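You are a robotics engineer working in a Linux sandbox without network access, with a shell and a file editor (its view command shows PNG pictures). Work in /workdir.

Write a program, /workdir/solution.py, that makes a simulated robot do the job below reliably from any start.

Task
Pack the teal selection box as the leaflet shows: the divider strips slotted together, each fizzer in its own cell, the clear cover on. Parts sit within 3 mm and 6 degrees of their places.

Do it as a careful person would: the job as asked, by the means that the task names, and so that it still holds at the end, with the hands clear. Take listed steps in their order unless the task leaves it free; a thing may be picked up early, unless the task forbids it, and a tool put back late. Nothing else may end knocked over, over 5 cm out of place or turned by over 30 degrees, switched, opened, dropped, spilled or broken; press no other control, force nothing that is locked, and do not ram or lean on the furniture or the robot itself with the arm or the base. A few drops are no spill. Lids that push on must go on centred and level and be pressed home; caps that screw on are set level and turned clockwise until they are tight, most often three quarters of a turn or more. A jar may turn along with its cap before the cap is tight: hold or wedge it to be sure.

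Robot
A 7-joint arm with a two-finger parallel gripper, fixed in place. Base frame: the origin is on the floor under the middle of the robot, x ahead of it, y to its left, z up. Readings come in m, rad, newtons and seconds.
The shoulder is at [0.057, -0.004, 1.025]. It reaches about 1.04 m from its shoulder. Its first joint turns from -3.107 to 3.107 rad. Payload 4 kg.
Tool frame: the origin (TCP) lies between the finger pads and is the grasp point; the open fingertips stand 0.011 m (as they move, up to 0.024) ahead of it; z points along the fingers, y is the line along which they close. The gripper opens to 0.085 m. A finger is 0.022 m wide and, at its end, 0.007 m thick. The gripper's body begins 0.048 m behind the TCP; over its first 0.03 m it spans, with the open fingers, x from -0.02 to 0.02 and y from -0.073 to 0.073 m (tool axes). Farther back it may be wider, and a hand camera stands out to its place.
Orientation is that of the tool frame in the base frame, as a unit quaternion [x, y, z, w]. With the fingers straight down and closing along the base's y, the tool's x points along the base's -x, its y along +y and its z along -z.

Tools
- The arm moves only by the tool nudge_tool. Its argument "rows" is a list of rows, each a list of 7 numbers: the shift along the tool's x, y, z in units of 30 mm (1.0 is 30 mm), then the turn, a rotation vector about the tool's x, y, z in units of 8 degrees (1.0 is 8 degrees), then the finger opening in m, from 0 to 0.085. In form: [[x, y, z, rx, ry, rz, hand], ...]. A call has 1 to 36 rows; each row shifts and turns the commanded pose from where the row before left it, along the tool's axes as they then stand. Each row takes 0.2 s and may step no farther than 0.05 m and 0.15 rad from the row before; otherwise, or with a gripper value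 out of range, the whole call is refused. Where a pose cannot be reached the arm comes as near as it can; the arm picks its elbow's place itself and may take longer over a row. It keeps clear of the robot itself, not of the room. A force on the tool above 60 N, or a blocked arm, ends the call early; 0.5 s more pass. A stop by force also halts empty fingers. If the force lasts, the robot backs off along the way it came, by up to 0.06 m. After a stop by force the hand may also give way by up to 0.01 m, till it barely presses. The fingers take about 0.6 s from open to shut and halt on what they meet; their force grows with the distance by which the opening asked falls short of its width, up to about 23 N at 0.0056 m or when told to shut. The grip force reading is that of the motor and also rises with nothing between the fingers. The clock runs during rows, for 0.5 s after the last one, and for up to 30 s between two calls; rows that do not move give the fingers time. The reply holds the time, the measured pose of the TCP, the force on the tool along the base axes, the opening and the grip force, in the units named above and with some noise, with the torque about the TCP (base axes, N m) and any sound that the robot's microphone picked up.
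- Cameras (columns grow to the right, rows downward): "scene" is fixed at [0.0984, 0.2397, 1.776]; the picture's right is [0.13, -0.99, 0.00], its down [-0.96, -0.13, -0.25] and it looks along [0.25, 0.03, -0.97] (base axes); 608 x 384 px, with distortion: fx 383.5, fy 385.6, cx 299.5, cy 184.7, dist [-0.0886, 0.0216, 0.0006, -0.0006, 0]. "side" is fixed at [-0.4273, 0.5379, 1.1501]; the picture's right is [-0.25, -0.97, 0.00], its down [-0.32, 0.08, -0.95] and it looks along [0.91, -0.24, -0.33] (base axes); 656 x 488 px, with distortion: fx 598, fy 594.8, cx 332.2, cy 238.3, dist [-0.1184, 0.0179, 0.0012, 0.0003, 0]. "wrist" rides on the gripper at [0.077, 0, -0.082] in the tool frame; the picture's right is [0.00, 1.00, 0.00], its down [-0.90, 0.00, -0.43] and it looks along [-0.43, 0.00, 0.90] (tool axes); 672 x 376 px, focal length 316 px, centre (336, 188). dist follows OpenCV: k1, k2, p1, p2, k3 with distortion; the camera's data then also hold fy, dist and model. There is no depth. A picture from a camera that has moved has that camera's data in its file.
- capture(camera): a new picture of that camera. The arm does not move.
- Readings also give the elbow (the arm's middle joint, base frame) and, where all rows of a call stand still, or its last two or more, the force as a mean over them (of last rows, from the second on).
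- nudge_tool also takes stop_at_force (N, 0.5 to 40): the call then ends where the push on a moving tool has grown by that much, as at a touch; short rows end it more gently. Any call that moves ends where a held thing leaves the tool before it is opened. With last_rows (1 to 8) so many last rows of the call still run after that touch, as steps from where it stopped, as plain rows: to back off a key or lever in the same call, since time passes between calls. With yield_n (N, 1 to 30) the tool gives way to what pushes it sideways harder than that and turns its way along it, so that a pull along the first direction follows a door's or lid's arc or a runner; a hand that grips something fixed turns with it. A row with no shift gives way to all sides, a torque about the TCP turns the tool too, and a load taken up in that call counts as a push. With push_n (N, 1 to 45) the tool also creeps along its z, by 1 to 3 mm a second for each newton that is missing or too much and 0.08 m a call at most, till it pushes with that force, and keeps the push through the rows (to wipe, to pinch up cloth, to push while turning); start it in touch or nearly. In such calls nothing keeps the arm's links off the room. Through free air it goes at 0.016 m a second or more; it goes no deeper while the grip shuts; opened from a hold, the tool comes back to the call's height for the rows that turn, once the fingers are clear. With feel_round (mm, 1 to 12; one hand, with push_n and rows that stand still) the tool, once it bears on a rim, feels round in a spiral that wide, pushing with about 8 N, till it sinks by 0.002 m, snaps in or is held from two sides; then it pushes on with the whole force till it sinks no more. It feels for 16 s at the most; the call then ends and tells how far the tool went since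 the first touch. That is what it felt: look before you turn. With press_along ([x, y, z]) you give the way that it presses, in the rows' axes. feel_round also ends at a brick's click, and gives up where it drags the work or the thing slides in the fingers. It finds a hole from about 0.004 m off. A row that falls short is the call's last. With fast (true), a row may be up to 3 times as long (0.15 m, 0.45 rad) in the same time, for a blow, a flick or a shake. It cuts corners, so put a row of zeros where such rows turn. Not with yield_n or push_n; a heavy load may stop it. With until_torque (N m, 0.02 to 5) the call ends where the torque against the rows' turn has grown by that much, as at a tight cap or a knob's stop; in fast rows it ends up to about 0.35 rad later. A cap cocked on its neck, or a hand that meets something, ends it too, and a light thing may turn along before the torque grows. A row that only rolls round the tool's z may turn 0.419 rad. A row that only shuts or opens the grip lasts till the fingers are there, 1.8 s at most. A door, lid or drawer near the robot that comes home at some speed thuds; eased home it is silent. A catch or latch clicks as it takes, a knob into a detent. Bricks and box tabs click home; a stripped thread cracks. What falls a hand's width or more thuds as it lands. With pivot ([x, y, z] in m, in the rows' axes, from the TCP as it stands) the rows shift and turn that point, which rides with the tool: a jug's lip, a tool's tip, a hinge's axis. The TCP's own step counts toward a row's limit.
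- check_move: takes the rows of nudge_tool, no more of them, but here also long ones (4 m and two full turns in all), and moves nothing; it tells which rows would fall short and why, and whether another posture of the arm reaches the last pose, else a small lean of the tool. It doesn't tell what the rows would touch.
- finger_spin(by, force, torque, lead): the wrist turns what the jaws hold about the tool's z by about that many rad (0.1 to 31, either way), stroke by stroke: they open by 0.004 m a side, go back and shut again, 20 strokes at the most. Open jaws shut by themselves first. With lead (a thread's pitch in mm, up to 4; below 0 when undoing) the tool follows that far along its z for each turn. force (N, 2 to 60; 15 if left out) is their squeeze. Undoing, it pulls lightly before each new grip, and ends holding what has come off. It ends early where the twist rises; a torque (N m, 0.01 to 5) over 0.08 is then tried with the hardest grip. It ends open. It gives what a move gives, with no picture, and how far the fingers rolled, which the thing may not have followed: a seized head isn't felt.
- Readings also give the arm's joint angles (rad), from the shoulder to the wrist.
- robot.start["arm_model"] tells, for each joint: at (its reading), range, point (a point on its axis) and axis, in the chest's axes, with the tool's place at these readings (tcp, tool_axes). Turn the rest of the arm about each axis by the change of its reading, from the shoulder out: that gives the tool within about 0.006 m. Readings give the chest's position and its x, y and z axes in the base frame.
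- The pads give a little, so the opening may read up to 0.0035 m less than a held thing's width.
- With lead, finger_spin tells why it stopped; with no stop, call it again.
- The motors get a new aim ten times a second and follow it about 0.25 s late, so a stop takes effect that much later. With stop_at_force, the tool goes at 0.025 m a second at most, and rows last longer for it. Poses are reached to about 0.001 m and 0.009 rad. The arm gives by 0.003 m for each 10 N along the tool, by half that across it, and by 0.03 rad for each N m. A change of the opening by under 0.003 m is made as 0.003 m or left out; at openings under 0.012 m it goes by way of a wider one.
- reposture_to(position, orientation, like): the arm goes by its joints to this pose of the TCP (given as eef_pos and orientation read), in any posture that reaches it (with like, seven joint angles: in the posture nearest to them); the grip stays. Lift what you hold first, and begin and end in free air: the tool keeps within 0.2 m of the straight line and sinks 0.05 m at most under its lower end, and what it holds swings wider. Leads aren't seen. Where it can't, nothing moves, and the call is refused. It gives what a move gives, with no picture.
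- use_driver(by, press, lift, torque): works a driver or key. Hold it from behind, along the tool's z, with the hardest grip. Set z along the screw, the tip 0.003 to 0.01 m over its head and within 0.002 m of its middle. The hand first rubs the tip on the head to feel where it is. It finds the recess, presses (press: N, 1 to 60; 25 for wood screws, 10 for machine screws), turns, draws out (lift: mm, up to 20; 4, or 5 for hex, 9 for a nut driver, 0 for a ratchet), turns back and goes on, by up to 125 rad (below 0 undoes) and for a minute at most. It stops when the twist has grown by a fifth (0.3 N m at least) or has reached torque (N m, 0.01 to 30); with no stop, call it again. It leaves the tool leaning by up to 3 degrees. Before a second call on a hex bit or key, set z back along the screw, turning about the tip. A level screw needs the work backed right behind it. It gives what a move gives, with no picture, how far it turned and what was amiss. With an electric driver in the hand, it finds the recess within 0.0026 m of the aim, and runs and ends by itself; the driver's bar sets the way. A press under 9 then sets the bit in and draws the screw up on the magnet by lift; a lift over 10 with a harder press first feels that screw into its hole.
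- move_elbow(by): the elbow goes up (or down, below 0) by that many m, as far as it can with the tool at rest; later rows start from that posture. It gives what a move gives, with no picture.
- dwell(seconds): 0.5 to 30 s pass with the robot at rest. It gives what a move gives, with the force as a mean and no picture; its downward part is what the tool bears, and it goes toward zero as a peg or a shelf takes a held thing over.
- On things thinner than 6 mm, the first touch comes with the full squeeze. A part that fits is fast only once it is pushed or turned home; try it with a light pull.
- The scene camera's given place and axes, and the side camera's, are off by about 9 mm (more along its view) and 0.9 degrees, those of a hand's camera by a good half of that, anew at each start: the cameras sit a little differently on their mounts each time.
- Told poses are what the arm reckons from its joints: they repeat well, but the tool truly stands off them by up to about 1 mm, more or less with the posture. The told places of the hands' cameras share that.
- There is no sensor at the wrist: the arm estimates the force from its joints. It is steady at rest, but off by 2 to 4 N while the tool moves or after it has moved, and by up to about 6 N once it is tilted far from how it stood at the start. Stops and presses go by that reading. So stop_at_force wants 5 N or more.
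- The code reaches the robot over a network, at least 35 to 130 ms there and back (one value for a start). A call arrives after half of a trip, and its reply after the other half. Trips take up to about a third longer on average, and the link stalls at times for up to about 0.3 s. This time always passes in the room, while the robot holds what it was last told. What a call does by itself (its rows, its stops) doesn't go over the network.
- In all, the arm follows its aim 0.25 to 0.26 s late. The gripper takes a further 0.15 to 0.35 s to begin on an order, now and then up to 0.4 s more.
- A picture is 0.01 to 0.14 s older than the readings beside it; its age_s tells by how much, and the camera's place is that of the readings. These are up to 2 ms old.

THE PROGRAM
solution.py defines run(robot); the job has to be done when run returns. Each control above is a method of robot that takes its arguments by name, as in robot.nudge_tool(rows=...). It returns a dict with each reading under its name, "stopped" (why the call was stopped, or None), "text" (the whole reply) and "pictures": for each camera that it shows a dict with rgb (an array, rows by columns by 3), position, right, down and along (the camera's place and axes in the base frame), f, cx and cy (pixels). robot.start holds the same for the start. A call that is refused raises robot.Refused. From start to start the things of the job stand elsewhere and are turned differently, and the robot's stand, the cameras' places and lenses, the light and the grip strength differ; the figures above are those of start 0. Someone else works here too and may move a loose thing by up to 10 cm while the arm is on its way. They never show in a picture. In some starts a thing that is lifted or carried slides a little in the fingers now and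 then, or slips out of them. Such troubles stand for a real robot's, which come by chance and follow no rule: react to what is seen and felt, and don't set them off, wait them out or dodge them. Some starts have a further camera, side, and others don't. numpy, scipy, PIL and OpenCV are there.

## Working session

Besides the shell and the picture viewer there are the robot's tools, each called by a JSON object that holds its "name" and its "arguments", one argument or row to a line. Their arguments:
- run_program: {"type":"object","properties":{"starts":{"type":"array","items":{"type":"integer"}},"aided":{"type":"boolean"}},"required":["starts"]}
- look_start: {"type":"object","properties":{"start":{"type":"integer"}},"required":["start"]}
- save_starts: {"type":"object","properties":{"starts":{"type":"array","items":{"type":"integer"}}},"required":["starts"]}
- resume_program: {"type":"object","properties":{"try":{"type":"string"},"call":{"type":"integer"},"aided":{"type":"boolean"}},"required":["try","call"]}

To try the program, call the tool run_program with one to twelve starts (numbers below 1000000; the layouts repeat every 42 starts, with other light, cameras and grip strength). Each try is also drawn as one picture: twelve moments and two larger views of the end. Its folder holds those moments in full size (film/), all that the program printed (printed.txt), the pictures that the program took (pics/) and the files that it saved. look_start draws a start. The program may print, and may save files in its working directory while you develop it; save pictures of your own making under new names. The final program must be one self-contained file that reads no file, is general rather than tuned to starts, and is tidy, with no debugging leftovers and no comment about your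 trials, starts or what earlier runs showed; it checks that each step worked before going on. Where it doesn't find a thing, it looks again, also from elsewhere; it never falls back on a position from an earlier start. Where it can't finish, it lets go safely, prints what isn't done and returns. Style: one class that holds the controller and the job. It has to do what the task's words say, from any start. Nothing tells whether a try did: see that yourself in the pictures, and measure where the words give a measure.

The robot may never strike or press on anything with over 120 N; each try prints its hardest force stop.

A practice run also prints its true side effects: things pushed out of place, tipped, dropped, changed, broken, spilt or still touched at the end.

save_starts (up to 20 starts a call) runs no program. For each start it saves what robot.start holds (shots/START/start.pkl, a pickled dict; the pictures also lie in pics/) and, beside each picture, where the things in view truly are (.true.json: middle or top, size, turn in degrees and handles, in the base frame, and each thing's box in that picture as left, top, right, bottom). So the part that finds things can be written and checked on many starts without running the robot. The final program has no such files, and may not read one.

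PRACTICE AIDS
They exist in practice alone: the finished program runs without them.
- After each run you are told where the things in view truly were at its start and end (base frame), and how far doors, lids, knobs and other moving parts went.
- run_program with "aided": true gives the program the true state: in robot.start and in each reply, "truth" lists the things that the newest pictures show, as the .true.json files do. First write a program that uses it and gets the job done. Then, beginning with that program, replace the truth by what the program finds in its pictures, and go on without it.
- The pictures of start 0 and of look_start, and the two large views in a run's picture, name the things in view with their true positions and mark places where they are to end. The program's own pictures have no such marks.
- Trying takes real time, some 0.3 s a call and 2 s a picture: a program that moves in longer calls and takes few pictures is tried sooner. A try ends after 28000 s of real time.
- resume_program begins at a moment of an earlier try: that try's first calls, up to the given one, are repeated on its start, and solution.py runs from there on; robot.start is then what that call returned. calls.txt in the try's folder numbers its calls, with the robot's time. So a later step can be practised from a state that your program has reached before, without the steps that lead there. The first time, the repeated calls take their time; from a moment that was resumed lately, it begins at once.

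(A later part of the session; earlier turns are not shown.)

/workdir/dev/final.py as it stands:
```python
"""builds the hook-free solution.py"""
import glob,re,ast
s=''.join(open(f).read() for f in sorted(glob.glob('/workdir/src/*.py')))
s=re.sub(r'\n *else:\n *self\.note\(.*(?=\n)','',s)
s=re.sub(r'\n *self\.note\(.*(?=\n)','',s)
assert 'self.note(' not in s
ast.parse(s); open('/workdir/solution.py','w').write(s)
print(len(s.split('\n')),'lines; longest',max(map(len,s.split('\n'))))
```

{"name": "run_program", "arguments": {
  "starts": [2016,2019,2025,2030,2036,2040],
  "aided": true
}}

```text
start 2016: the program ran to its end; ended at 785 s after 480 calls; force stops 0; side effects: none; picture: runs/030_start2016/film.png
truly, at the start (base frame, m): selection box middle [0.465, 0.358, 0.754], turned -44.0 degrees; long divider strip middle [0.64, 0.084, 0.758], turned -46.0 degrees; selection box cover middle [0.697, 0.138, 0.774], turned -46.0 degrees; short divider strip middle [0.581, 0.112, 0.758], turned -46.0 degrees; short divider strip middle [0.665, 0.024, 0.758], turned -46.0 degrees; short divider strip middle [0.607, 0.052, 0.758], turned -46.0 degrees; heart fizzer middle [0.25, 0.479, 0.763], turned -51.0 degrees; star fizzer middle [0.388, 0.497, 0.763], turned 32.0 degrees; egg fizzer middle [0.186, 0.436, 0.754], turned 125.0 degrees; round fizzer middle [0.167, 0.556, 0.763], turned -99.0 degrees; clover fizzer middle [0.315, 0.533, 0.763], turned -51.0 degrees; flower fizzer middle [0.263, 0.576, 0.763], turned 74.0 degrees; square fizzer middle [0.327, 0.603, 0.76], turned -49.0 degrees; hexagon fizzer middle [0.248, 0.646, 0.763], turned 147.0 degrees; strip and cover board middle [0.669, 0.111, 0.748], turned -46.0 degrees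; leaflet middle [0.63, 0.475, 0.873], turned -45.0 degrees
truly, at the end (base frame, m): selection box middle [0.465, 0.357, 0.754], turned -42.0 degrees; long divider strip middle [0.465, 0.357, 0.755], turned -42.0 degrees; selection box cover middle [0.464, 0.358, 0.774], turned -42.0 degrees; short divider strip middle [0.465, 0.357, 0.755], turned 48.0 degrees; short divider strip middle [0.427, 0.392, 0.755], turned 48.0 degrees; short divider strip middle [0.503, 0.322, 0.755], turned 48.0 degrees; heart fizzer middle [0.425, 0.429, 0.76], turned -43.0 degrees; star fizzer middle [0.464, 0.397, 0.76], turned 26.0 degrees; egg fizzer middle [0.502, 0.358, 0.76], turned -43.0 degrees; round fizzer middle [0.54, 0.324, 0.76], turned -117.0 degrees; clover fizzer middle [0.39, 0.39, 0.76], turned -42.0 degrees; flower fizzer middle [0.428, 0.356, 0.76], turned 79.0 degrees; square fizzer middle [0.465, 0.32, 0.76], turned -130.0 degrees; hexagon fizzer middle [0.505, 0.285, 0.76], turned 138.0 degrees; leaflet middle [0.63, 0.475, 0.873], turned -45.0 degrees; fizzer board middle [0.263, 0.53, 0.744], turned -51.0 degrees
truly, parts that move: mould lid turns from 0 (shut) to 172 (open) degrees: -0 at the start, -0 to -0 on the way, -0 at the end; kitchen scale tare button slides from 0 (shut) to 2 (open) mm: -0 at the start, -0 to -0 on the way, -0 at the end
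The box is packed.
real 1079 s, cpu 42 s, 134 pictures

start 2019: the program ran to its end; ended at 757 s after 476 calls; force stops 0; side effects: none; picture: runs/030_start2019/film.png
truly, at the start (base frame, m): selection box middle [0.478, 0.374, 0.754], turned -61.0 degrees; long divider strip middle [0.642, 0.166, 0.758], turned -48.0 degrees; selection box cover middle [0.701, 0.219, 0.774], turned -48.0 degrees; short divider strip middle [0.584, 0.196, 0.758], turned -48.0 degrees; short divider strip middle [0.666, 0.105, 0.758], turned -48.0 degrees; short divider strip middle [0.608, 0.135, 0.758], turned -48.0 degrees; heart fizzer middle [0.245, 0.591, 0.763], turned -66.0 degrees; star fizzer middle [0.381, 0.518, 0.763], turned 158.0 degrees; egg fizzer middle [0.199, 0.618, 0.763], turned -45.0 degrees; round fizzer middle [0.34, 0.579, 0.763], turned 75.0 degrees; clover fizzer middle [0.237, 0.497, 0.759], turned 106.0 degrees; flower fizzer middle [0.322, 0.451, 0.763], turned -88.0 degrees; square fizzer middle [0.233, 0.707, 0.76], turned 141.0 degrees; hexagon fizzer middle [0.144, 0.593, 0.76], turned -145.0 degrees; strip and cover board middle [0.672, 0.193, 0.748], turned -48.0 degrees; leaflet middle [0.63, 0.546, 0.873], turned -45.0 degrees
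truly, at the end (base frame, m): selection box middle [0.476, 0.375, 0.754], turned -61.0 degrees; long divider strip middle [0.476, 0.375, 0.755], turned -61.0 degrees; selection box cover middle [0.476, 0.375, 0.774], turned 119.0 degrees; short divider strip middle [0.477, 0.374, 0.755], turned 29.0 degrees; short divider strip middle [0.451, 0.42, 0.755], turned 29.0 degrees; short divider strip middle [0.502, 0.329, 0.755], turned 29.0 degrees; heart fizzer middle [0.46, 0.456, 0.76], turned -62.0 degrees; star fizzer middle [0.486, 0.408, 0.76], turned 156.0 degrees; egg fizzer middle [0.512, 0.364, 0.76], turned -59.0 degrees; round fizzer middle [0.537, 0.319, 0.76], turned 50.0 degrees; clover fizzer middle [0.415, 0.429, 0.76], turned 119.0 degrees; flower fizzer middle [0.44, 0.384, 0.76], turned -120.0 degrees; square fizzer middle [0.467, 0.339, 0.76], turned -151.0 degrees; hexagon fizzer middle [0.49, 0.293, 0.76], turned 180.0 degrees; leaflet middle [0.63, 0.546, 0.873], turned -45.0 degrees; strip and cover board middle [0.672, 0.193, 0.748], turned -48.0 degrees
truly, parts that move: kitchen scale tare button slides from 0 (shut) to 2 (open) mm: -0 at the start, -0 to -0 on the way, -0 at the end
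The box is packed.
real 1041 s, cpu 33 s, 141 pictures

start 2025: the program ran to its end; ended at 702 s after 432 calls; force stops 0; side effects: none; picture: runs/030_start2025/film.png
truly, at the start (base frame, m): selection box middle [0.53, 0.375, 0.754], turned -45.0 degrees; long divider strip middle [0.662, 0.141, 0.758], turned -43.0 degrees; selection box cover middle [0.794, 0.132, 0.774], turned 142.0 degrees; short divider strip middle [0.602, 0.166, 0.758], turned -43.0 degrees; short divider strip middle [0.692, 0.083, 0.758], turned -43.0 degrees; short divider strip middle [0.631, 0.107, 0.758], turned -43.0 degrees; heart fizzer middle [0.288, 0.579, 0.763], turned -60.0 degrees; star fizzer middle [0.432, 0.498, 0.763], turned -49.0 degrees; egg fizzer middle [0.204, 0.63, 0.754], turned 64.0 degrees; round fizzer middle [0.366, 0.444, 0.763], turned 29.0 degrees; clover fizzer middle [0.363, 0.606, 0.763], turned 52.0 degrees; flower fizzer middle [0.185, 0.566, 0.76], turned 33.0 degrees; square fizzer middle [0.308, 0.64, 0.763], turned -49.0 degrees; hexagon fizzer middle [0.248, 0.52, 0.763], turned -84.0 degrees
truly, at the end (base frame, m): selection box middle [0.531, 0.375, 0.754], turned -46.0 degrees; long divider strip middle [0.531, 0.375, 0.755], turned -46.0 degrees; selection box cover middle [0.531, 0.375, 0.774], turned 134.0 degrees; short divider strip middle [0.531, 0.375, 0.755], turned 44.0 degrees; short divider strip middle [0.495, 0.412, 0.755], turned 44.0 degrees; short divider strip middle [0.567, 0.338, 0.755], turned 44.0 degrees; heart fizzer middle [0.496, 0.447, 0.76], turned -47.0 degrees; star fizzer middle [0.533, 0.413, 0.76], turned -43.0 degrees; egg fizzer middle [0.567, 0.374, 0.76], turned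 -44.0 degrees; round fizzer middle [0.603, 0.337, 0.76], turned 29.0 degrees; clover fizzer middle [0.457, 0.413, 0.76], turned 44.0 degrees; flower fizzer middle [0.495, 0.376, 0.76], turned 15.0 degrees; square fizzer middle [0.531, 0.339, 0.76], turned -47.0 degrees; hexagon fizzer middle [0.565, 0.3, 0.76], turned -105.0 degrees; leaflet middle [0.666, 0.511, 0.873], turned -45.0 degrees; fizzer board middle [0.337, 0.541, 0.744], turned -49.0 degrees
truly, parts that move: mould lid turns from 0 (shut) to 172 (open) degrees: -0 at the start, -0 to -0 on the way, -0 at the end; kitchen scale tare button slides from 0 (shut) to 2 (open) mm: -0 at the start, -0 to -0 on the way, -0 at the end
The box is packed.
real 933 s, cpu 35 s, 123 pictures

start 2030: the program ran to its end; ended at 645 s after 397 calls; force stops 0; side effects: none; picture: runs/030_start2030/film.png
truly, at the start (base frame, m): selection box middle [0.444, 0.363, 0.754], turned -46.0 degrees; long divider strip middle [0.605, 0.139, 0.758], turned -45.0 degrees; selection box cover middle [0.66, 0.195, 0.774], turned -45.0 degrees; short divider strip middle [0.545, 0.165, 0.758], turned -45.0 degrees; short divider strip middle [0.632, 0.08, 0.758], turned -45.0 degrees; short divider strip middle [0.573, 0.106, 0.758], turned -45.0 degrees; heart fizzer middle [0.206, 0.463, 0.763], turned -102.0 degrees; star fizzer middle [0.275, 0.528, 0.763], turned 59.0 degrees; egg fizzer middle [0.128, 0.539, 0.763], turned 17.0 degrees; round fizzer middle [0.275, 0.637, 0.76], turned 143.0 degrees; clover fizzer middle [0.305, 0.583, 0.763], turned 106.0 degrees; flower fizzer middle [0.284, 0.447, 0.763], turned -41.0 degrees; square fizzer middle [0.341, 0.5, 0.763], turned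 -87.0 degrees; hexagon fizzer middle [0.192, 0.611, 0.763], turned -154.0 degrees; strip and cover board middle [0.633, 0.168, 0.748], turned -45.0 degrees
truly, at the end (base frame, m): selection box middle [0.444, 0.364, 0.754], turned -46.0 degrees; long divider strip middle [0.443, 0.364, 0.755], turned -46.0 degrees; selection box cover middle [0.443, 0.365, 0.774], turned -46.0 degrees; short divider strip middle [0.444, 0.364, 0.755], turned 44.0 degrees; short divider strip middle [0.407, 0.401, 0.755], turned 44.0 degrees; short divider strip middle [0.479, 0.327, 0.755], turned 44.0 degrees; heart fizzer middle [0.407, 0.438, 0.76], turned -47.0 degrees; star fizzer middle [0.443, 0.402, 0.76], turned 24.0 degrees; egg fizzer middle [0.48, 0.363, 0.76], turned -44.0 degrees; round fizzer middle [0.516, 0.326, 0.76], turned 159.0 degrees; clover fizzer middle [0.37, 0.4, 0.76], turned 134.0 degrees; flower fizzer middle [0.406, 0.364, 0.76], turned -46.0 degrees; square fizzer middle [0.443, 0.328, 0.76], turned -137.0 degrees; hexagon fizzer middle [0.479, 0.29, 0.76], turned -165.0 degrees; leaflet middle [0.595, 0.511, 0.873], turned -45.0 degrees; fizzer board middle [0.24, 0.54, 0.744], turned -41.0 degrees
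truly, parts that move: mould lid turns from 0 (shut) to 172 (open) degrees: -0 at the start, -0 to -0 on the way, -0 at the end; kitchen scale tare button slides from 0 (shut) to 2 (open) mm: -0 at the start, -0 to -0 on the way, -0 at the end
The box is packed.
real 764 s, cpu 28 s, 114 pictures

start 2036: the program ran to its end; ended at 655 s after 384 calls; force stops 0; side effects: none; picture: runs/030_start2036/film.png
truly, at the start (base frame, m): selection box middle [0.486, 0.407, 0.754], turned -53.0 degrees; long divider strip middle [0.638, 0.183, 0.758], turned -45.0 degrees; selection box cover middle [0.694, 0.239, 0.774], turned -45.0 degrees; short divider strip middle [0.578, 0.21, 0.758], turned -45.0 degrees; short divider strip middle [0.665, 0.123, 0.758], turned -45.0 degrees; short divider strip middle [0.605, 0.15, 0.758], turned -45.0 degrees; heart fizzer middle [0.324, 0.693, 0.76], turned 42.0 degrees; star fizzer middle [0.229, 0.504, 0.76], turned 131.0 degrees; egg fizzer middle [0.134, 0.578, 0.754], turned 140.0 degrees; round fizzer middle [0.419, 0.562, 0.763], turned -128.0 degrees; clover fizzer middle [0.328, 0.579, 0.763], turned 165.0 degrees; flower fizzer middle [0.223, 0.596, 0.763], turned 134.0 degrees; square fizzer middle [0.278, 0.738, 0.76], turned -34.0 degrees; hexagon fizzer middle [0.231, 0.677, 0.763], turned 168.0 degrees; strip and cover board middle [0.666, 0.211, 0.748], turned -45.0 degrees
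truly, at the end (base frame, m): selection box middle [0.485, 0.405, 0.754], turned -51.0 degrees; long divider strip middle [0.485, 0.405, 0.755], turned -51.0 degrees; selection box cover middle [0.484, 0.405, 0.774], turned -51.0 degrees; short divider strip middle [0.485, 0.405, 0.755], turned 39.0 degrees; short divider strip middle [0.452, 0.446, 0.755], turned 39.0 degrees; short divider strip middle [0.517, 0.365, 0.755], turned 39.0 degrees; heart fizzer middle [0.457, 0.482, 0.76], turned -51.0 degrees; star fizzer middle [0.488, 0.441, 0.76], turned 96.0 degrees; egg fizzer middle [0.52, 0.402, 0.76], turned -55.0 degrees; round fizzer middle [0.554, 0.362, 0.76], turned -146.0 degrees; clover fizzer middle [0.415, 0.45, 0.76], turned -141.0 degrees; flower fizzer middle [0.448, 0.409, 0.76], turned 129.0 degrees; square fizzer middle [0.48, 0.368, 0.76], turned 38.0 degrees; hexagon fizzer middle [0.513, 0.329, 0.76], turned 129.0 degrees; leaflet middle [0.63, 0.546, 0.873], turned -45.0 degrees; fizzer board middle [0.295, 0.581, 0.744], turned -45.0 degrees
truly, parts that move: mould lid turns from 0 (shut) to 172 (open) degrees: -0 at the start, -0 to -0 on the way, -0 at the end; kitchen scale tare button slides from 0 (shut) to 2 (open) mm: -0 at the start, -0 to -0 on the way, -0 at the end
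The box is packed.
real 785 s, cpu 28 s, 108 pictures

start 2040: the program ran to its end; ended at 690 s after 418 calls; force stops 0; side effects: none; picture: runs/030_start2040/film.png
truly, at the start (base frame, m): selection box middle [0.511, 0.299, 0.754], turned 153.0 degrees; long divider strip middle [0.678, 0.053, 0.758], turned -41.0 degrees; selection box cover middle [0.73, 0.113, 0.774], turned -41.0 degrees; short divider strip middle [0.617, 0.076, 0.758], turned -41.0 degrees; short divider strip middle [0.709, -0.004, 0.758], turned -41.0 degrees; short divider strip middle [0.648, 0.019, 0.758], turned -41.0 degrees; heart fizzer middle [0.328, 0.438, 0.763], turned -21.0 degrees; star fizzer middle [0.377, 0.482, 0.763], turned 58.0 degrees; egg fizzer middle [0.266, 0.391, 0.761], turned 123.0 degrees; round fizzer middle [0.321, 0.528, 0.763], turned -45.0 degrees; clover fizzer middle [0.362, 0.571, 0.76], turned 21.0 degrees; flower fizzer middle [0.216, 0.439, 0.76], turned 124.0 degrees; square fizzer middle [0.232, 0.556, 0.763], turned -33.0 degrees; hexagon fizzer middle [0.262, 0.468, 0.763], turned -45.0 degrees; fizzer board middle [0.314, 0.476, 0.744], turned -45.0 degrees; kitchen scale tare button middle [0.337, 0.677, 0.759], slid to -0.0 (shut 0.0, open 0.002)
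truly, at the end (base frame, m): selection box middle [0.509, 0.3, 0.754], turned 152.0 degrees; long divider strip middle [0.51, 0.3, 0.755], turned -28.0 degrees; selection box cover middle [0.509, 0.3, 0.774], turned -28.0 degrees; short divider strip middle [0.51, 0.3, 0.755], turned 62.0 degrees; short divider strip middle [0.555, 0.275, 0.755], turned 62.0 degrees; short divider strip middle [0.463, 0.324, 0.755], turned 62.0 degrees; heart fizzer middle [0.567, 0.241, 0.76], turned 152.0 degrees; star fizzer middle [0.518, 0.265, 0.76], turned 82.0 degrees; egg fizzer middle [0.474, 0.289, 0.76], turned 151.0 degrees; round fizzer middle [0.428, 0.313, 0.76], turned -43.0 degrees; clover fizzer middle [0.59, 0.287, 0.76], turned -28.0 degrees; flower fizzer middle [0.545, 0.311, 0.76], turned 93.0 degrees; square fizzer middle [0.498, 0.336, 0.76], turned -27.0 degrees; hexagon fizzer middle [0.453, 0.36, 0.76], turned -27.0 degrees; leaflet middle [0.666, 0.44, 0.873], turned -45.0 degrees; fizzer board middle [0.314, 0.476, 0.744], turned -45.0 degrees
truly, parts that move: kitchen scale tare button slides from 0 (shut) to 2 (open) mm: -0 at the start, -0 to -0 on the way, -0 at the end; mould lid turns from 0 (shut) to 172 (open) degrees: -0 at the start, -0 to -0 on the way, -0 at the end
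The box is packed.
real 906 s, cpu 30 s, 118 pictures
```

```bash
cd /workdir; python3 dev/endacc.py 030; grep -c EMULATED runs/030_*/notes.txt; python3 dev/final.py; cmp solution.py dev/solution_clean1.py && echo same; grep -c -E "note\(|truth|open\(|pickle" solution.py; ls runs/030_start2040
```

```text
030_start2016 hea 1.2/-1 sta 1.9/-4 egg 1.3/-1 rou 0.9/0 clo 0.9/0 flo 1.3/1 squ 1.6/2 hex 0.3/0 sel 1.4/0
030_start2019 hea 0.6/-1 sta 1.1/1 egg 1.1/2 rou 0.6/0 clo 1.4/0 flo 0.9/1 squ 1.6/0 hex 1.1/1 sel 0.0/0
030_start2025 hea 2.0/-1 sta 0.3/3 egg 1.3/2 rou 1.3/0 clo 0.8/0 flo 1.3/1 squ 1.5/-1 hex 1.2/1 sel 0.0/0
030_start2030 hea 1.2/-1 sta 1.5/-2 egg 1.3/2 rou 1.3/0 clo 1.9/0 flo 0.9/0 squ 1.1/-1 hex 0.5/1 sel 1.4/0
030_start2036 hea 1.3/0 sta 0.8/3 egg 2.0/-4 rou 1.2/0 clo 1.1/0 flo 0.5/0 squ 0.8/-1 hex 1.4/0 sel 1.0/0
030_start2040 hea 1.1/0 sta 0.4/2 egg 0.4/-1 rou 0.4/0 clo 0.4/0 flo 0.6/1 squ 0.6/1 hex 0.4/1 sel 0.0/0
runs/030_start2016/notes.txt:1
runs/030_start2019/notes.txt:1
runs/030_start2025/notes.txt:1
runs/030_start2030/notes.txt:1
runs/030_start2036/notes.txt:1
runs/030_start2040/notes.txt:1
1582 lines; longest 127
same
0
calls.txt
film
film.png
log.pkl
notes.txt
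pics
printed.txt
solution.py
```

{"name": "run_program", "arguments": {
  "starts": [310007,421358,57113,688420,90211,733905,154862,846379,275540,963118,502777,619034]
}}

```text
start 310007: the program ran to its end; ended at 577 s after 362 calls; force stops 0; side effects: none; picture: runs/031_start310007/film.png
truly, at the start (base frame, m): selection box middle [0.498, 0.306, 0.754], turned -51.0 degrees; long divider strip middle [0.673, 0.077, 0.758], turned -45.0 degrees; selection box cover middle [0.729, 0.133, 0.774], turned -45.0 degrees; short divider strip middle [0.614, 0.103, 0.758], turned -45.0 degrees; short divider strip middle [0.7, 0.017, 0.758], turned -45.0 degrees; short divider strip middle [0.641, 0.044, 0.758], turned -45.0 degrees; heart fizzer middle [0.195, 0.476, 0.76], turned -63.0 degrees; star fizzer middle [0.376, 0.566, 0.759], turned -95.0 degrees; egg fizzer middle [0.284, 0.613, 0.763], turned 81.0 degrees; round fizzer middle [0.274, 0.433, 0.763], turned 142.0 degrees; clover fizzer middle [0.355, 0.493, 0.763], turned -55.0 degrees; flower fizzer middle [0.32, 0.379, 0.763], turned -38.0 degrees; square fizzer middle [0.405, 0.431, 0.763], turned -50.0 degrees; hexagon fizzer middle [0.261, 0.515, 0.763], turned -12.0 degrees; strip and cover board middle [0.701, 0.105, 0.748], turned -45.0 degrees
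truly, at the end (base frame, m): selection box middle [0.497, 0.307, 0.754], turned -51.0 degrees; long divider strip middle [0.497, 0.307, 0.755], turned -51.0 degrees; selection box cover middle [0.497, 0.307, 0.774], turned -52.0 degrees; short divider strip middle [0.497, 0.307, 0.755], turned 38.0 degrees; short divider strip middle [0.464, 0.347, 0.755], turned 39.0 degrees; short divider strip middle [0.53, 0.266, 0.755], turned 38.0 degrees; heart fizzer middle [0.468, 0.383, 0.76], turned -51.0 degrees; star fizzer middle [0.502, 0.344, 0.76], turned -122.0 degrees; egg fizzer middle [0.532, 0.303, 0.76], turned -52.0 degrees; round fizzer middle [0.565, 0.263, 0.76], turned 144.0 degrees; clover fizzer middle [0.427, 0.351, 0.76], turned -51.0 degrees; flower fizzer middle [0.46, 0.31, 0.76], turned -50.0 degrees; square fizzer middle [0.492, 0.271, 0.76], turned -49.0 degrees; hexagon fizzer middle [0.525, 0.231, 0.76], turned -51.0 degrees; leaflet middle [0.666, 0.44, 0.873], turned -45.0 degrees; fizzer board middle [0.303, 0.494, 0.744], turned -55.0 degrees
truly, parts that move: mould lid turns from 0 (shut) to 172 (open) degrees: -0 at the start, -0 to -0 on the way, -0 at the end; kitchen scale tare button slides from 0 (shut) to 2 (open) mm: -0 at the start, -0 to -0 on the way, -0 at the end
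The box is packed.

start 421358: the program ran to its end; ended at 580 s after 371 calls; force stops 0; side effects: none; picture: runs/031_start421358/film.png
truly, at the start (base frame, m): selection box middle [0.444, 0.363, 0.754], turned -46.0 degrees; long divider strip middle [0.605, 0.139, 0.758], turned -45.0 degrees; selection box cover middle [0.66, 0.195, 0.774], turned -45.0 degrees; short divider strip middle [0.545, 0.165, 0.758], turned -45.0 degrees; short divider strip middle [0.632, 0.08, 0.758], turned -45.0 degrees; short divider strip middle [0.573, 0.106, 0.758], turned -45.0 degrees; heart fizzer middle [0.206, 0.463, 0.763], turned -102.0 degrees; star fizzer middle [0.275, 0.528, 0.763], turned 59.0 degrees; egg fizzer middle [0.128, 0.539, 0.763], turned 17.0 degrees; round fizzer middle [0.275, 0.637, 0.76], turned 143.0 degrees; clover fizzer middle [0.305, 0.583, 0.763], turned 106.0 degrees; flower fizzer middle [0.284, 0.447, 0.763], turned -41.0 degrees; square fizzer middle [0.341, 0.5, 0.763], turned -87.0 degrees; hexagon fizzer middle [0.192, 0.611, 0.763], turned -154.0 degrees; strip and cover board middle [0.633, 0.168, 0.748], turned -45.0 degrees
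truly, at the end (base frame, m): selection box middle [0.442, 0.364, 0.754], turned -47.0 degrees; long divider strip middle [0.443, 0.364, 0.755], turned -47.0 degrees; selection box cover middle [0.442, 0.365, 0.774], turned -47.0 degrees; short divider strip middle [0.443, 0.364, 0.755], turned 43.0 degrees; short divider strip middle [0.407, 0.402, 0.755], turned 43.0 degrees; short divider strip middle [0.478, 0.326, 0.755], turned 43.0 degrees; heart fizzer middle [0.407, 0.439, 0.76], turned -48.0 degrees; star fizzer middle [0.443, 0.402, 0.76], turned 23.0 degrees; egg fizzer middle [0.479, 0.362, 0.76], turned -43.0 degrees; round fizzer middle [0.516, 0.326, 0.76], turned 158.0 degrees; clover fizzer middle [0.37, 0.402, 0.76], turned 135.0 degrees; flower fizzer middle [0.406, 0.365, 0.76], turned -48.0 degrees; square fizzer middle [0.441, 0.327, 0.76], turned -135.0 degrees; hexagon fizzer middle [0.476, 0.29, 0.76], turned -167.0 degrees; leaflet middle [0.595, 0.511, 0.873], turned -45.0 degrees; fizzer board middle [0.24, 0.54, 0.744], turned -41.0 degrees
truly, parts that move: mould lid turns from 0 (shut) to 172 (open) degrees: -0 at the start, -0 to -0 on the way, -0 at the end; kitchen scale tare button slides from 0 (shut) to 2 (open) mm: -0 at the start, -0 to -0 on the way, -0 at the end
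The box is packed.

start 57113: the program ran to its end; ended at 617 s after 363 calls; force stops 0; side effects: none; picture: runs/031_start57113/film.png
truly, at the start (base frame, m): selection box middle [0.409, 0.382, 0.754], turned 126.0 degrees; long divider strip middle [0.564, 0.162, 0.758], turned -43.0 degrees; selection box cover middle [0.618, 0.219, 0.774], turned -43.0 degrees; short divider strip middle [0.503, 0.186, 0.758], turned -43.0 degrees; short divider strip middle [0.593, 0.103, 0.758], turned -43.0 degrees; short divider strip middle [0.532, 0.128, 0.758], turned -43.0 degrees; heart fizzer middle [0.346, 0.563, 0.763], turned -92.0 degrees; star fizzer middle [0.268, 0.507, 0.763], turned 172.0 degrees; egg fizzer middle [0.103, 0.645, 0.763], turned -3.0 degrees; round fizzer middle [0.25, 0.7, 0.76], turned 118.0 degrees; clover fizzer middle [0.269, 0.599, 0.763], turned -46.0 degrees; flower fizzer middle [0.21, 0.457, 0.76], turned -125.0 degrees; square fizzer middle [0.212, 0.648, 0.763], turned 89.0 degrees; hexagon fizzer middle [0.168, 0.553, 0.763], turned -161.0 degrees; fizzer board middle [0.217, 0.592, 0.744], turned -46.0 degrees
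truly, at the end (base frame, m): selection box middle [0.41, 0.384, 0.754], turned 126.0 degrees; long divider strip middle [0.41, 0.384, 0.755], turned -54.0 degrees; selection box cover middle [0.409, 0.385, 0.774], turned -54.0 degrees; short divider strip middle [0.41, 0.384, 0.755], turned 36.0 degrees; short divider strip middle [0.441, 0.342, 0.755], turned 36.0 degrees; short divider strip middle [0.379, 0.426, 0.755], turned 36.0 degrees; heart fizzer middle [0.436, 0.306, 0.76], turned 126.0 degrees; star fizzer middle [0.404, 0.346, 0.76], turned -164.0 degrees; egg fizzer middle [0.375, 0.39, 0.76], turned 129.0 degrees; round fizzer middle [0.343, 0.431, 0.76], turned 171.0 degrees; clover fizzer middle [0.478, 0.337, 0.76], turned -53.0 degrees; flower fizzer middle [0.446, 0.378, 0.76], turned -113.0 degrees; square fizzer middle [0.415, 0.421, 0.76], turned 37.0 degrees; hexagon fizzer middle [0.384, 0.463, 0.76], turned -174.0 degrees; leaflet middle [0.56, 0.546, 0.873], turned -45.0 degrees; strip and cover board middle [0.591, 0.191, 0.748], turned -43.0 degrees
truly, parts that move: mould lid turns from 0 (shut) to 172 (open) degrees: -0 at the start, -0 to -0 on the way, -0 at the end; kitchen scale tare button slides from 0 (shut) to 2 (open) mm: -0 at the start, -0 to -0 on the way, -0 at the end
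The box is packed.

start 688420: the program ran to its end; ended at 631 s after 378 calls; force stops 0; side effects: none; picture: runs/031_start688420/film.png
truly, at the start (base frame, m): selection box middle [0.589, 0.35, 0.754], turned -34.0 degrees; long divider strip middle [0.751, 0.116, 0.758], turned -47.0 degrees; selection box cover middle [0.809, 0.169, 0.774], turned -47.0 degrees; short divider strip middle [0.693, 0.145, 0.758], turned -47.0 degrees; short divider strip middle [0.775, 0.055, 0.758], turned -47.0 degrees; short divider strip middle [0.717, 0.085, 0.758], turned -47.0 degrees; heart fizzer middle [0.39, 0.504, 0.763], turned -42.0 degrees; star fizzer middle [0.495, 0.526, 0.763], turned -42.0 degrees; egg fizzer middle [0.282, 0.562, 0.763], turned 23.0 degrees; round fizzer middle [0.316, 0.495, 0.76], turned -155.0 degrees; clover fizzer middle [0.355, 0.702, 0.762], turned 125.0 degrees; flower fizzer middle [0.441, 0.445, 0.763], turned 168.0 degrees; square fizzer middle [0.335, 0.626, 0.763], turned -10.0 degrees; hexagon fizzer middle [0.386, 0.583, 0.763], turned -57.0 degrees
truly, at the end (base frame, m): selection box middle [0.59, 0.349, 0.754], turned -34.0 degrees; long divider strip middle [0.591, 0.349, 0.755], turned -35.0 degrees; selection box cover middle [0.591, 0.348, 0.774], turned -35.0 degrees; short divider strip middle [0.591, 0.349, 0.755], turned 56.0 degrees; short divider strip middle [0.548, 0.378, 0.755], turned 56.0 degrees; short divider strip middle [0.634, 0.319, 0.755], turned 56.0 degrees; heart fizzer middle [0.54, 0.414, 0.76], turned -35.0 degrees; star fizzer middle [0.585, 0.386, 0.76], turned -35.0 degrees; egg fizzer middle [0.627, 0.356, 0.76], turned -34.0 degrees; round fizzer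 middle [0.67, 0.327, 0.76], turned -109.0 degrees; clover fizzer middle [0.512, 0.371, 0.76], turned 145.0 degrees; flower fizzer middle [0.554, 0.341, 0.76], turned 147.0 degrees; square fizzer middle [0.597, 0.312, 0.76], turned -35.0 degrees; hexagon fizzer middle [0.64, 0.283, 0.76], turned -35.0 degrees; leaflet middle [0.736, 0.511, 0.873], turned -45.0 degrees; strip and cover board middle [0.78, 0.143, 0.748], turned -47.0 degrees
truly, parts that move: kitchen scale tare button slides from 0 (shut) to 2 (open) mm: -0 at the start, -0 to -0 on the way, -0 at the end
The box is packed.

start 90211: the program ran to its end; ended at 636 s after 375 calls; force stops 0; side effects: none; picture: runs/031_start90211/film.png
truly, at the start (base frame, m): selection box middle [0.566, 0.41, 0.754], turned -45.0 degrees; long divider strip middle [0.689, 0.172, 0.758], turned -46.0 degrees; selection box cover middle [0.746, 0.227, 0.774], turned -46.0 degrees; short divider strip middle [0.63, 0.2, 0.758], turned -46.0 degrees; short divider strip middle [0.715, 0.112, 0.758], turned -46.0 degrees; short divider strip middle [0.656, 0.14, 0.758], turned -46.0 degrees; heart fizzer middle [0.358, 0.529, 0.763], turned -45.0 degrees; star fizzer middle [0.485, 0.542, 0.763], turned -22.0 degrees; egg fizzer middle [0.443, 0.646, 0.76], turned -69.0 degrees; round fizzer middle [0.373, 0.633, 0.763], turned -45.0 degrees; clover fizzer middle [0.418, 0.503, 0.763], turned -94.0 degrees; flower fizzer middle [0.286, 0.691, 0.76], turned 3.0 degrees; square fizzer middle [0.294, 0.557, 0.763], turned 23.0 degrees; hexagon fizzer middle [0.37, 0.436, 0.76], turned 147.0 degrees; fizzer board middle [0.366, 0.581, 0.744], turned -45.0 degrees
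truly, at the end (base frame, m): selection box middle [0.564, 0.412, 0.754], turned -44.0 degrees; long divider strip middle [0.564, 0.412, 0.755], turned -44.0 degrees; selection box cover middle [0.563, 0.413, 0.774], turned -44.0 degrees; short divider strip middle [0.564, 0.412, 0.755], turned 46.0 degrees; short divider strip middle [0.527, 0.449, 0.755], turned 46.0 degrees; short divider strip middle [0.601, 0.376, 0.755], turned 46.0 degrees; heart fizzer middle [0.526, 0.484, 0.76], turned -45.0 degrees; star fizzer middle [0.563, 0.45, 0.76], turned -47.0 degrees; egg fizzer middle [0.601, 0.414, 0.76], turned -45.0 degrees; round fizzer middle [0.638, 0.378, 0.76], turned -58.0 degrees; clover fizzer middle [0.49, 0.448, 0.76], turned -134.0 degrees; flower fizzer middle [0.526, 0.411, 0.76], turned 17.0 degrees; square fizzer middle [0.564, 0.376, 0.76], turned 48.0 degrees; hexagon fizzer middle [0.601, 0.339, 0.76], turned 136.0 degrees; leaflet middle [0.719, 0.514, 0.873], turned -43.0 degrees; fizzer board middle [0.366, 0.581, 0.744], turned -45.0 degrees
truly, parts that move: kitchen scale tare button slides from 0 (shut) to 2 (open) mm: -0 at the start, -0 to -0 on the way, -0 at the end
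The box is packed.

start 733905: the program ran to its end; ended at 613 s after 383 calls; force stops 0; side effects: none; picture: runs/031_start733905/film.png
truly, at the start (base frame, m): selection box middle [0.49, 0.342, 0.754], turned -44.0 degrees; long divider strip middle [0.638, 0.112, 0.758], turned -45.0 degrees; selection box cover middle [0.694, 0.168, 0.774], turned -45.0 degrees; short divider strip middle [0.578, 0.139, 0.758], turned -45.0 degrees; short divider strip middle [0.665, 0.053, 0.758], turned -45.0 degrees; short divider strip middle [0.605, 0.079, 0.758], turned -45.0 degrees; heart fizzer middle [0.402, 0.486, 0.763], turned -122.0 degrees; star fizzer middle [0.358, 0.45, 0.763], turned -130.0 degrees; egg fizzer middle [0.149, 0.546, 0.761], turned -85.0 degrees; round fizzer middle [0.29, 0.46, 0.763], turned 85.0 degrees; clover fizzer middle [0.233, 0.528, 0.763], turned -137.0 degrees; flower fizzer middle [0.332, 0.352, 0.76], turned 84.0 degrees; square fizzer middle [0.308, 0.582, 0.763], turned 4.0 degrees; hexagon fizzer middle [0.2, 0.465, 0.763], turned 49.0 degrees; strip and cover board middle [0.666, 0.14, 0.748], turned -45.0 degrees
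truly, at the end (base frame, m): selection box middle [0.489, 0.341, 0.754], turned -42.0 degrees; long divider strip middle [0.489, 0.341, 0.755], turned -43.0 degrees; selection box cover middle [0.489, 0.341, 0.774], turned -42.0 degrees; short divider strip middle [0.489, 0.34, 0.755], turned 47.0 degrees; short divider strip middle [0.451, 0.376, 0.755], turned 47.0 degrees; short divider strip middle [0.528, 0.306, 0.755], turned 47.0 degrees; heart fizzer middle [0.449, 0.412, 0.76], turned -42.0 degrees; star fizzer middle [0.49, 0.378, 0.76], turned -113.0 degrees; egg fizzer middle [0.527, 0.342, 0.76], turned -44.0 degrees; round fizzer middle [0.565, 0.308, 0.76], turned 80.0 degrees; clover fizzer middle [0.415, 0.374, 0.76], turned -132.0 degrees; flower fizzer middle [0.453, 0.338, 0.76], turned 78.0 degrees; square fizzer middle [0.491, 0.304, 0.76], turned -41.0 degrees; hexagon fizzer middle [0.53, 0.269, 0.76], turned 18.0 degrees; leaflet middle [0.63, 0.475, 0.873], turned -45.0 degrees; fizzer board middle [0.284, 0.503, 0.744], turned -40.0 degrees
truly, parts that move: mould lid turns from 0 (shut) to 172 (open) degrees: -0 at the start, -0 to -0 on the way, -0 at the end; kitchen scale tare button slides from 0 (shut) to 2 (open) mm: -0 at the start, -0 to -0 on the way, -0 at the end
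The box is packed.

start 154862: the program ran to its end; ended at 769 s after 453 calls; force stops 0; side effects: none; picture: runs/031_start154862/film.png
truly, at the start (base frame, m): selection box middle [0.642, 0.326, 0.754], turned -53.0 degrees; long divider strip middle [0.777, 0.099, 0.758], turned -46.0 degrees; selection box cover middle [0.834, 0.153, 0.774], turned -46.0 degrees; short divider strip middle [0.718, 0.127, 0.758], turned -46.0 degrees; short divider strip middle [0.802, 0.039, 0.758], turned -46.0 degrees; short divider strip middle [0.743, 0.067, 0.758], turned -46.0 degrees; heart fizzer middle [0.483, 0.431, 0.763], turned -25.0 degrees; star fizzer middle [0.487, 0.566, 0.763], turned -103.0 degrees; egg fizzer middle [0.266, 0.494, 0.754], turned 137.0 degrees; round fizzer middle [0.349, 0.575, 0.763], turned -107.0 degrees; clover fizzer middle [0.46, 0.494, 0.763], turned -130.0 degrees; flower fizzer middle [0.447, 0.38, 0.763], turned 20.0 degrees; square fizzer middle [0.406, 0.625, 0.763], turned -123.0 degrees; hexagon fizzer middle [0.385, 0.505, 0.763], turned -117.0 degrees
truly, at the end (base frame, m): selection box middle [0.643, 0.323, 0.754], turned -51.0 degrees; long divider strip middle [0.643, 0.324, 0.755], turned -51.0 degrees; selection box cover middle [0.642, 0.323, 0.774], turned -51.0 degrees; short divider strip middle [0.643, 0.323, 0.755], turned 39.0 degrees; short divider strip middle [0.61, 0.364, 0.755], turned 39.0 degrees; short divider strip middle [0.676, 0.283, 0.755], turned 39.0 degrees; heart fizzer middle [0.615, 0.398, 0.76], turned -51.0 degrees; star fizzer middle [0.648, 0.36, 0.76], turned -121.0 degrees; egg fizzer middle [0.679, 0.318, 0.76], turned -51.0 degrees; round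 fizzer middle [0.711, 0.279, 0.76], turned 173.0 degrees; clover fizzer middle [0.574, 0.368, 0.76], turned -139.0 degrees; flower fizzer middle [0.606, 0.327, 0.76], turned 8.0 degrees; square fizzer middle [0.638, 0.287, 0.76], turned -143.0 degrees; hexagon fizzer middle [0.671, 0.246, 0.76], turned -112.0 degrees; leaflet middle [0.772, 0.475, 0.873], turned -45.0 degrees; strip and cover board middle [0.806, 0.127, 0.748], turned -46.0 degrees
truly, parts that move: kitchen scale tare button slides from 0 (shut) to 2 (open) mm: -0 at the start, -0 to -0 on the way, -0 at the end
The box is packed.

start 846379: the program ran to its end; ended at 612 s after 382 calls; force stops 0; side effects: none; picture: runs/031_start846379/film.png
truly, at the start (base frame, m): selection box middle [0.566, 0.41, 0.754], turned -45.0 degrees; long divider strip middle [0.689, 0.172, 0.758], turned -46.0 degrees; selection box cover middle [0.746, 0.227, 0.774], turned -46.0 degrees; short divider strip middle [0.63, 0.2, 0.758], turned -46.0 degrees; short divider strip middle [0.715, 0.112, 0.758], turned -46.0 degrees; short divider strip middle [0.656, 0.14, 0.758], turned -46.0 degrees; heart fizzer middle [0.358, 0.529, 0.763], turned -45.0 degrees; star fizzer middle [0.485, 0.542, 0.763], turned -22.0 degrees; egg fizzer middle [0.443, 0.646, 0.76], turned -69.0 degrees; round fizzer middle [0.373, 0.633, 0.763], turned -45.0 degrees; clover fizzer middle [0.418, 0.503, 0.763], turned -94.0 degrees; flower fizzer middle [0.286, 0.691, 0.76], turned 3.0 degrees; square fizzer middle [0.294, 0.557, 0.763], turned 23.0 degrees; hexagon fizzer middle [0.37, 0.436, 0.76], turned 147.0 degrees; strip and cover board middle [0.718, 0.2, 0.748], turned -46.0 degrees
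truly, at the end (base frame, m): selection box middle [0.564, 0.41, 0.754], turned -46.0 degrees; long divider strip middle [0.564, 0.41, 0.755], turned -46.0 degrees; selection box cover middle [0.564, 0.411, 0.774], turned -46.0 degrees; short divider strip middle [0.564, 0.41, 0.755], turned 44.0 degrees; short divider strip middle [0.528, 0.447, 0.755], turned 44.0 degrees; short divider strip middle [0.601, 0.373, 0.755], turned 44.0 degrees; heart fizzer middle [0.528, 0.485, 0.76], turned -46.0 degrees; star fizzer middle [0.566, 0.448, 0.76], turned -49.0 degrees; egg fizzer middle [0.601, 0.409, 0.76], turned -44.0 degrees; round fizzer middle [0.638, 0.373, 0.76], turned -60.0 degrees; clover fizzer middle [0.49, 0.448, 0.76], turned -136.0 degrees; flower fizzer middle [0.527, 0.41, 0.76], turned 14.0 degrees; square fizzer middle [0.563, 0.373, 0.76], turned 46.0 degrees; hexagon fizzer middle [0.599, 0.336, 0.76], turned 135.0 degrees; leaflet middle [0.719, 0.514, 0.873], turned -43.0 degrees; fizzer board middle [0.366, 0.581, 0.744], turned -45.0 degrees
truly, parts that move: kitchen scale tare button slides from 0 (shut) to 2 (open) mm: -0 at the start, -0 to -0 on the way, -0 at the end
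The box is packed.

start 275540: the program ran to its end; ended at 665 s after 403 calls; force stops 0; side effects: none; picture: runs/031_start275540/film.png
truly, at the start (base frame, m): selection box middle [0.486, 0.407, 0.754], turned -53.0 degrees; long divider strip middle [0.638, 0.183, 0.758], turned -45.0 degrees; selection box cover middle [0.694, 0.239, 0.774], turned -45.0 degrees; short divider strip middle [0.578, 0.21, 0.758], turned -45.0 degrees; short divider strip middle [0.665, 0.123, 0.758], turned -45.0 degrees; short divider strip middle [0.605, 0.15, 0.758], turned -45.0 degrees; heart fizzer middle [0.324, 0.693, 0.76], turned 42.0 degrees; star fizzer middle [0.229, 0.504, 0.76], turned 131.0 degrees; egg fizzer middle [0.134, 0.578, 0.754], turned 140.0 degrees; round fizzer middle [0.419, 0.562, 0.763], turned -128.0 degrees; clover fizzer middle [0.328, 0.579, 0.763], turned 165.0 degrees; flower fizzer middle [0.223, 0.596, 0.763], turned 134.0 degrees; square fizzer middle [0.278, 0.738, 0.76], turned -34.0 degrees; hexagon fizzer middle [0.231, 0.677, 0.763], turned 168.0 degrees; fizzer board middle [0.295, 0.581, 0.744], turned -45.0 degrees; leaflet middle [0.63, 0.546, 0.873], turned -45.0 degrees
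truly, at the end (base frame, m): selection box middle [0.485, 0.407, 0.754], turned -53.0 degrees; long divider strip middle [0.485, 0.407, 0.755], turned -54.0 degrees; selection box cover middle [0.485, 0.407, 0.774], turned -54.0 degrees; short divider strip middle [0.485, 0.408, 0.755], turned 37.0 degrees; short divider strip middle [0.454, 0.449, 0.755], turned 37.0 degrees; short divider strip middle [0.516, 0.366, 0.755], turned 37.0 degrees; heart fizzer middle [0.46, 0.485, 0.76], turned -54.0 degrees; star fizzer middle [0.49, 0.443, 0.76], turned 93.0 degrees; egg fizzer middle [0.521, 0.402, 0.76], turned -54.0 degrees; round fizzer middle [0.552, 0.361, 0.76], turned -143.0 degrees; clover fizzer middle [0.417, 0.454, 0.76], turned -143.0 degrees; flower fizzer middle [0.448, 0.413, 0.76], turned 127.0 degrees; square fizzer middle [0.479, 0.37, 0.76], turned 35.0 degrees; hexagon fizzer middle [0.509, 0.33, 0.76], turned 127.0 degrees; leaflet middle [0.63, 0.546, 0.873], turned -45.0 degrees; fizzer board middle [0.295, 0.581, 0.744], turned -45.0 degrees
truly, parts that move: mould lid turns from 0 (shut) to 172 (open) degrees: -0 at the start, -0 to -0 on the way, -0 at the end; kitchen scale tare button slides from 0 (shut) to 2 (open) mm: -0 at the start, -0 to -0 on the way, -0 at the end
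The box is packed.

start 963118: the program ran to its end; ended at 565 s after 342 calls; force stops 0; side effects: none; picture: runs/031_start963118/film.png
truly, at the start (base frame, m): selection box middle [0.458, 0.288, 0.754], turned -56.0 degrees; long divider strip middle [0.601, 0.061, 0.758], turned -45.0 degrees; selection box cover middle [0.657, 0.116, 0.774], turned -45.0 degrees; short divider strip middle [0.541, 0.088, 0.758], turned -45.0 degrees; short divider strip middle [0.627, 0.001, 0.758], turned -45.0 degrees; short divider strip middle [0.568, 0.028, 0.758], turned -45.0 degrees; heart fizzer middle [0.217, 0.388, 0.763], turned 49.0 degrees; star fizzer middle [0.325, 0.394, 0.763], turned 72.0 degrees; egg fizzer middle [0.189, 0.483, 0.763], turned 37.0 degrees; round fizzer middle [0.372, 0.438, 0.763], turned 99.0 degrees; clover fizzer middle [0.294, 0.473, 0.763], turned -41.0 degrees; flower fizzer middle [0.273, 0.341, 0.763], turned 178.0 degrees; square fizzer middle [0.192, 0.578, 0.763], turned 13.0 degrees; hexagon fizzer middle [0.159, 0.435, 0.763], turned -103.0 degrees; leaflet middle [0.564, 0.461, 0.873], turned -44.0 degrees; strip and cover board middle [0.629, 0.089, 0.748], turned -45.0 degrees
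truly, at the end (base frame, m): selection box middle [0.459, 0.287, 0.754], turned -56.0 degrees; long divider strip middle [0.459, 0.287, 0.755], turned -56.0 degrees; selection box cover middle [0.459, 0.287, 0.774], turned -56.0 degrees; short divider strip middle [0.458, 0.287, 0.755], turned 34.0 degrees; short divider strip middle [0.429, 0.33, 0.755], turned 34.0 degrees; short divider strip middle [0.488, 0.244, 0.755], turned 34.0 degrees; heart fizzer middle [0.437, 0.366, 0.76], turned -57.0 degrees; star fizzer middle [0.464, 0.323, 0.76], turned 91.0 degrees; egg fizzer middle [0.494, 0.281, 0.76], turned -56.0 degrees; round fizzer middle [0.524, 0.237, 0.76], turned 78.0 degrees; clover fizzer middle [0.392, 0.338, 0.76], turned -55.0 degrees; flower fizzer middle [0.422, 0.294, 0.76], turned -176.0 degrees; square fizzer middle [0.451, 0.251, 0.76], turned 32.0 degrees; hexagon fizzer middle [0.479, 0.208, 0.76], turned -117.0 degrees; leaflet middle [0.564, 0.461, 0.873], turned -44.0 degrees; strip and cover board middle [0.63, 0.09, 0.748], turned -45.0 degrees
truly, parts that move: mould lid turns from 0 (shut) to 172 (open) degrees: -0 at the start, -0 to -0 on the way, -0 at the end; kitchen scale tare button slides from 0 (shut) to 2 (open) mm: -0 at the start, -0 to -0 on the way, -0 at the end
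The box is packed.

start 502777: the program ran to its end; ended at 777 s after 462 calls; force stops 0; side effects: none; picture: runs/031_start502777/film.png
truly, at the start (base frame, m): selection box middle [0.566, 0.41, 0.754], turned -45.0 degrees; long divider strip middle [0.689, 0.172, 0.758], turned -46.0 degrees; selection box cover middle [0.746, 0.227, 0.774], turned -46.0 degrees; short divider strip middle [0.63, 0.2, 0.758], turned -46.0 degrees; short divider strip middle [0.715, 0.112, 0.758], turned -46.0 degrees; short divider strip middle [0.656, 0.14, 0.758], turned -46.0 degrees; heart fizzer middle [0.358, 0.529, 0.763], turned -45.0 degrees; star fizzer middle [0.486, 0.542, 0.763], turned -22.0 degrees; egg fizzer middle [0.443, 0.645, 0.76], turned -69.0 degrees; round fizzer middle [0.374, 0.633, 0.763], turned -45.0 degrees; clover fizzer middle [0.418, 0.503, 0.763], turned -94.0 degrees; flower fizzer middle [0.287, 0.691, 0.76], turned 3.0 degrees; square fizzer middle [0.294, 0.557, 0.763], turned 23.0 degrees; hexagon fizzer middle [0.371, 0.436, 0.76], turned 147.0 degrees; fizzer board middle [0.366, 0.581, 0.744], turned -45.0 degrees
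truly, at the end (base frame, m): selection box middle [0.565, 0.411, 0.754], turned -45.0 degrees; long divider strip middle [0.565, 0.41, 0.755], turned -45.0 degrees; selection box cover middle [0.564, 0.411, 0.774], turned -45.0 degrees; short divider strip middle [0.565, 0.411, 0.755], turned 45.0 degrees; short divider strip middle [0.528, 0.447, 0.755], turned 45.0 degrees; short divider strip middle [0.602, 0.373, 0.755], turned 45.0 degrees; heart fizzer middle [0.528, 0.484, 0.76], turned -46.0 degrees; star fizzer middle [0.565, 0.449, 0.76], turned -48.0 degrees; egg fizzer middle [0.601, 0.41, 0.76], turned -43.0 degrees; round fizzer middle [0.638, 0.374, 0.76], turned -59.0 degrees; clover fizzer middle [0.492, 0.447, 0.76], turned -136.0 degrees; flower fizzer middle [0.528, 0.411, 0.76], turned -45.0 degrees; square fizzer middle [0.564, 0.373, 0.76], turned -44.0 degrees; hexagon fizzer middle [0.6, 0.337, 0.76], turned 134.0 degrees; leaflet middle [0.719, 0.514, 0.873], turned -43.0 degrees; fizzer board middle [0.366, 0.581, 0.744], turned -45.0 degrees
truly, parts that move: kitchen scale tare button slides from 0 (shut) to 2 (open) mm: -0 at the start, -0 to -0 on the way, -0 at the end
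The box is packed.

start 619034: the program ran to its end; ended at 796 s after 482 calls; force stops 0; side effects: none; picture: runs/031_start619034/film.png
truly, at the start (base frame, m): selection box middle [0.538, 0.298, 0.754], turned -44.0 degrees; long divider strip middle [0.67, 0.059, 0.758], turned -43.0 degrees; selection box cover middle [0.724, 0.117, 0.774], turned -43.0 degrees; short divider strip middle [0.61, 0.084, 0.758], turned -43.0 degrees; short divider strip middle [0.7, 0.001, 0.758], turned -43.0 degrees; short divider strip middle [0.639, 0.025, 0.758], turned -43.0 degrees; heart fizzer middle [0.216, 0.49, 0.763], turned 108.0 degrees; star fizzer middle [0.45, 0.447, 0.763], turned -79.0 degrees; egg fizzer middle [0.252, 0.557, 0.763], turned 163.0 degrees; round fizzer middle [0.35, 0.598, 0.76], turned -30.0 degrees; clover fizzer middle [0.383, 0.483, 0.763], turned -45.0 degrees; flower fizzer middle [0.319, 0.526, 0.763], turned -168.0 degrees; square fizzer middle [0.295, 0.634, 0.759], turned 25.0 degrees; hexagon fizzer middle [0.311, 0.361, 0.761], turned 179.0 degrees; fizzer board middle [0.331, 0.475, 0.744], turned -45.0 degrees; kitchen scale tare button middle [0.337, 0.677, 0.759], slid to -0.0 (shut 0.0, open 0.002)
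truly, at the end (base frame, m): selection box middle [0.537, 0.299, 0.754], turned -43.0 degrees; long divider strip middle [0.537, 0.3, 0.755], turned -43.0 degrees; selection box cover middle [0.536, 0.3, 0.774], turned -43.0 degrees; short divider strip middle [0.537, 0.299, 0.755], turned 47.0 degrees; short divider strip middle [0.498, 0.335, 0.755], turned 47.0 degrees; short divider strip middle [0.574, 0.264, 0.755], turned 47.0 degrees; heart fizzer middle [0.498, 0.371, 0.76], turned -44.0 degrees; star fizzer middle [0.537, 0.335, 0.76], turned -113.0 degrees; egg fizzer middle [0.573, 0.3, 0.76], turned -41.0 degrees; round fizzer middle [0.613, 0.265, 0.76], turned -31.0 degrees; clover fizzer middle [0.462, 0.334, 0.76], turned -43.0 degrees; flower fizzer middle [0.5, 0.298, 0.76], turned -162.0 degrees; square fizzer middle [0.538, 0.262, 0.76], turned 50.0 degrees; hexagon fizzer middle [0.577, 0.228, 0.76], turned -162.0 degrees; leaflet middle [0.666, 0.44, 0.873], turned -45.0 degrees; strip and cover board middle [0.697, 0.088, 0.748], turned -43.0 degrees
truly, parts that move: kitchen scale tare button slides from 0 (shut) to 2 (open) mm: -0 at the start, -0 to -0 on the way, -0 at the end; mould lid turns from 0 (shut) to 172 (open) degrees: -0 at the start, -0 to -0 on the way, -0 at the end
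The box is packed.
```

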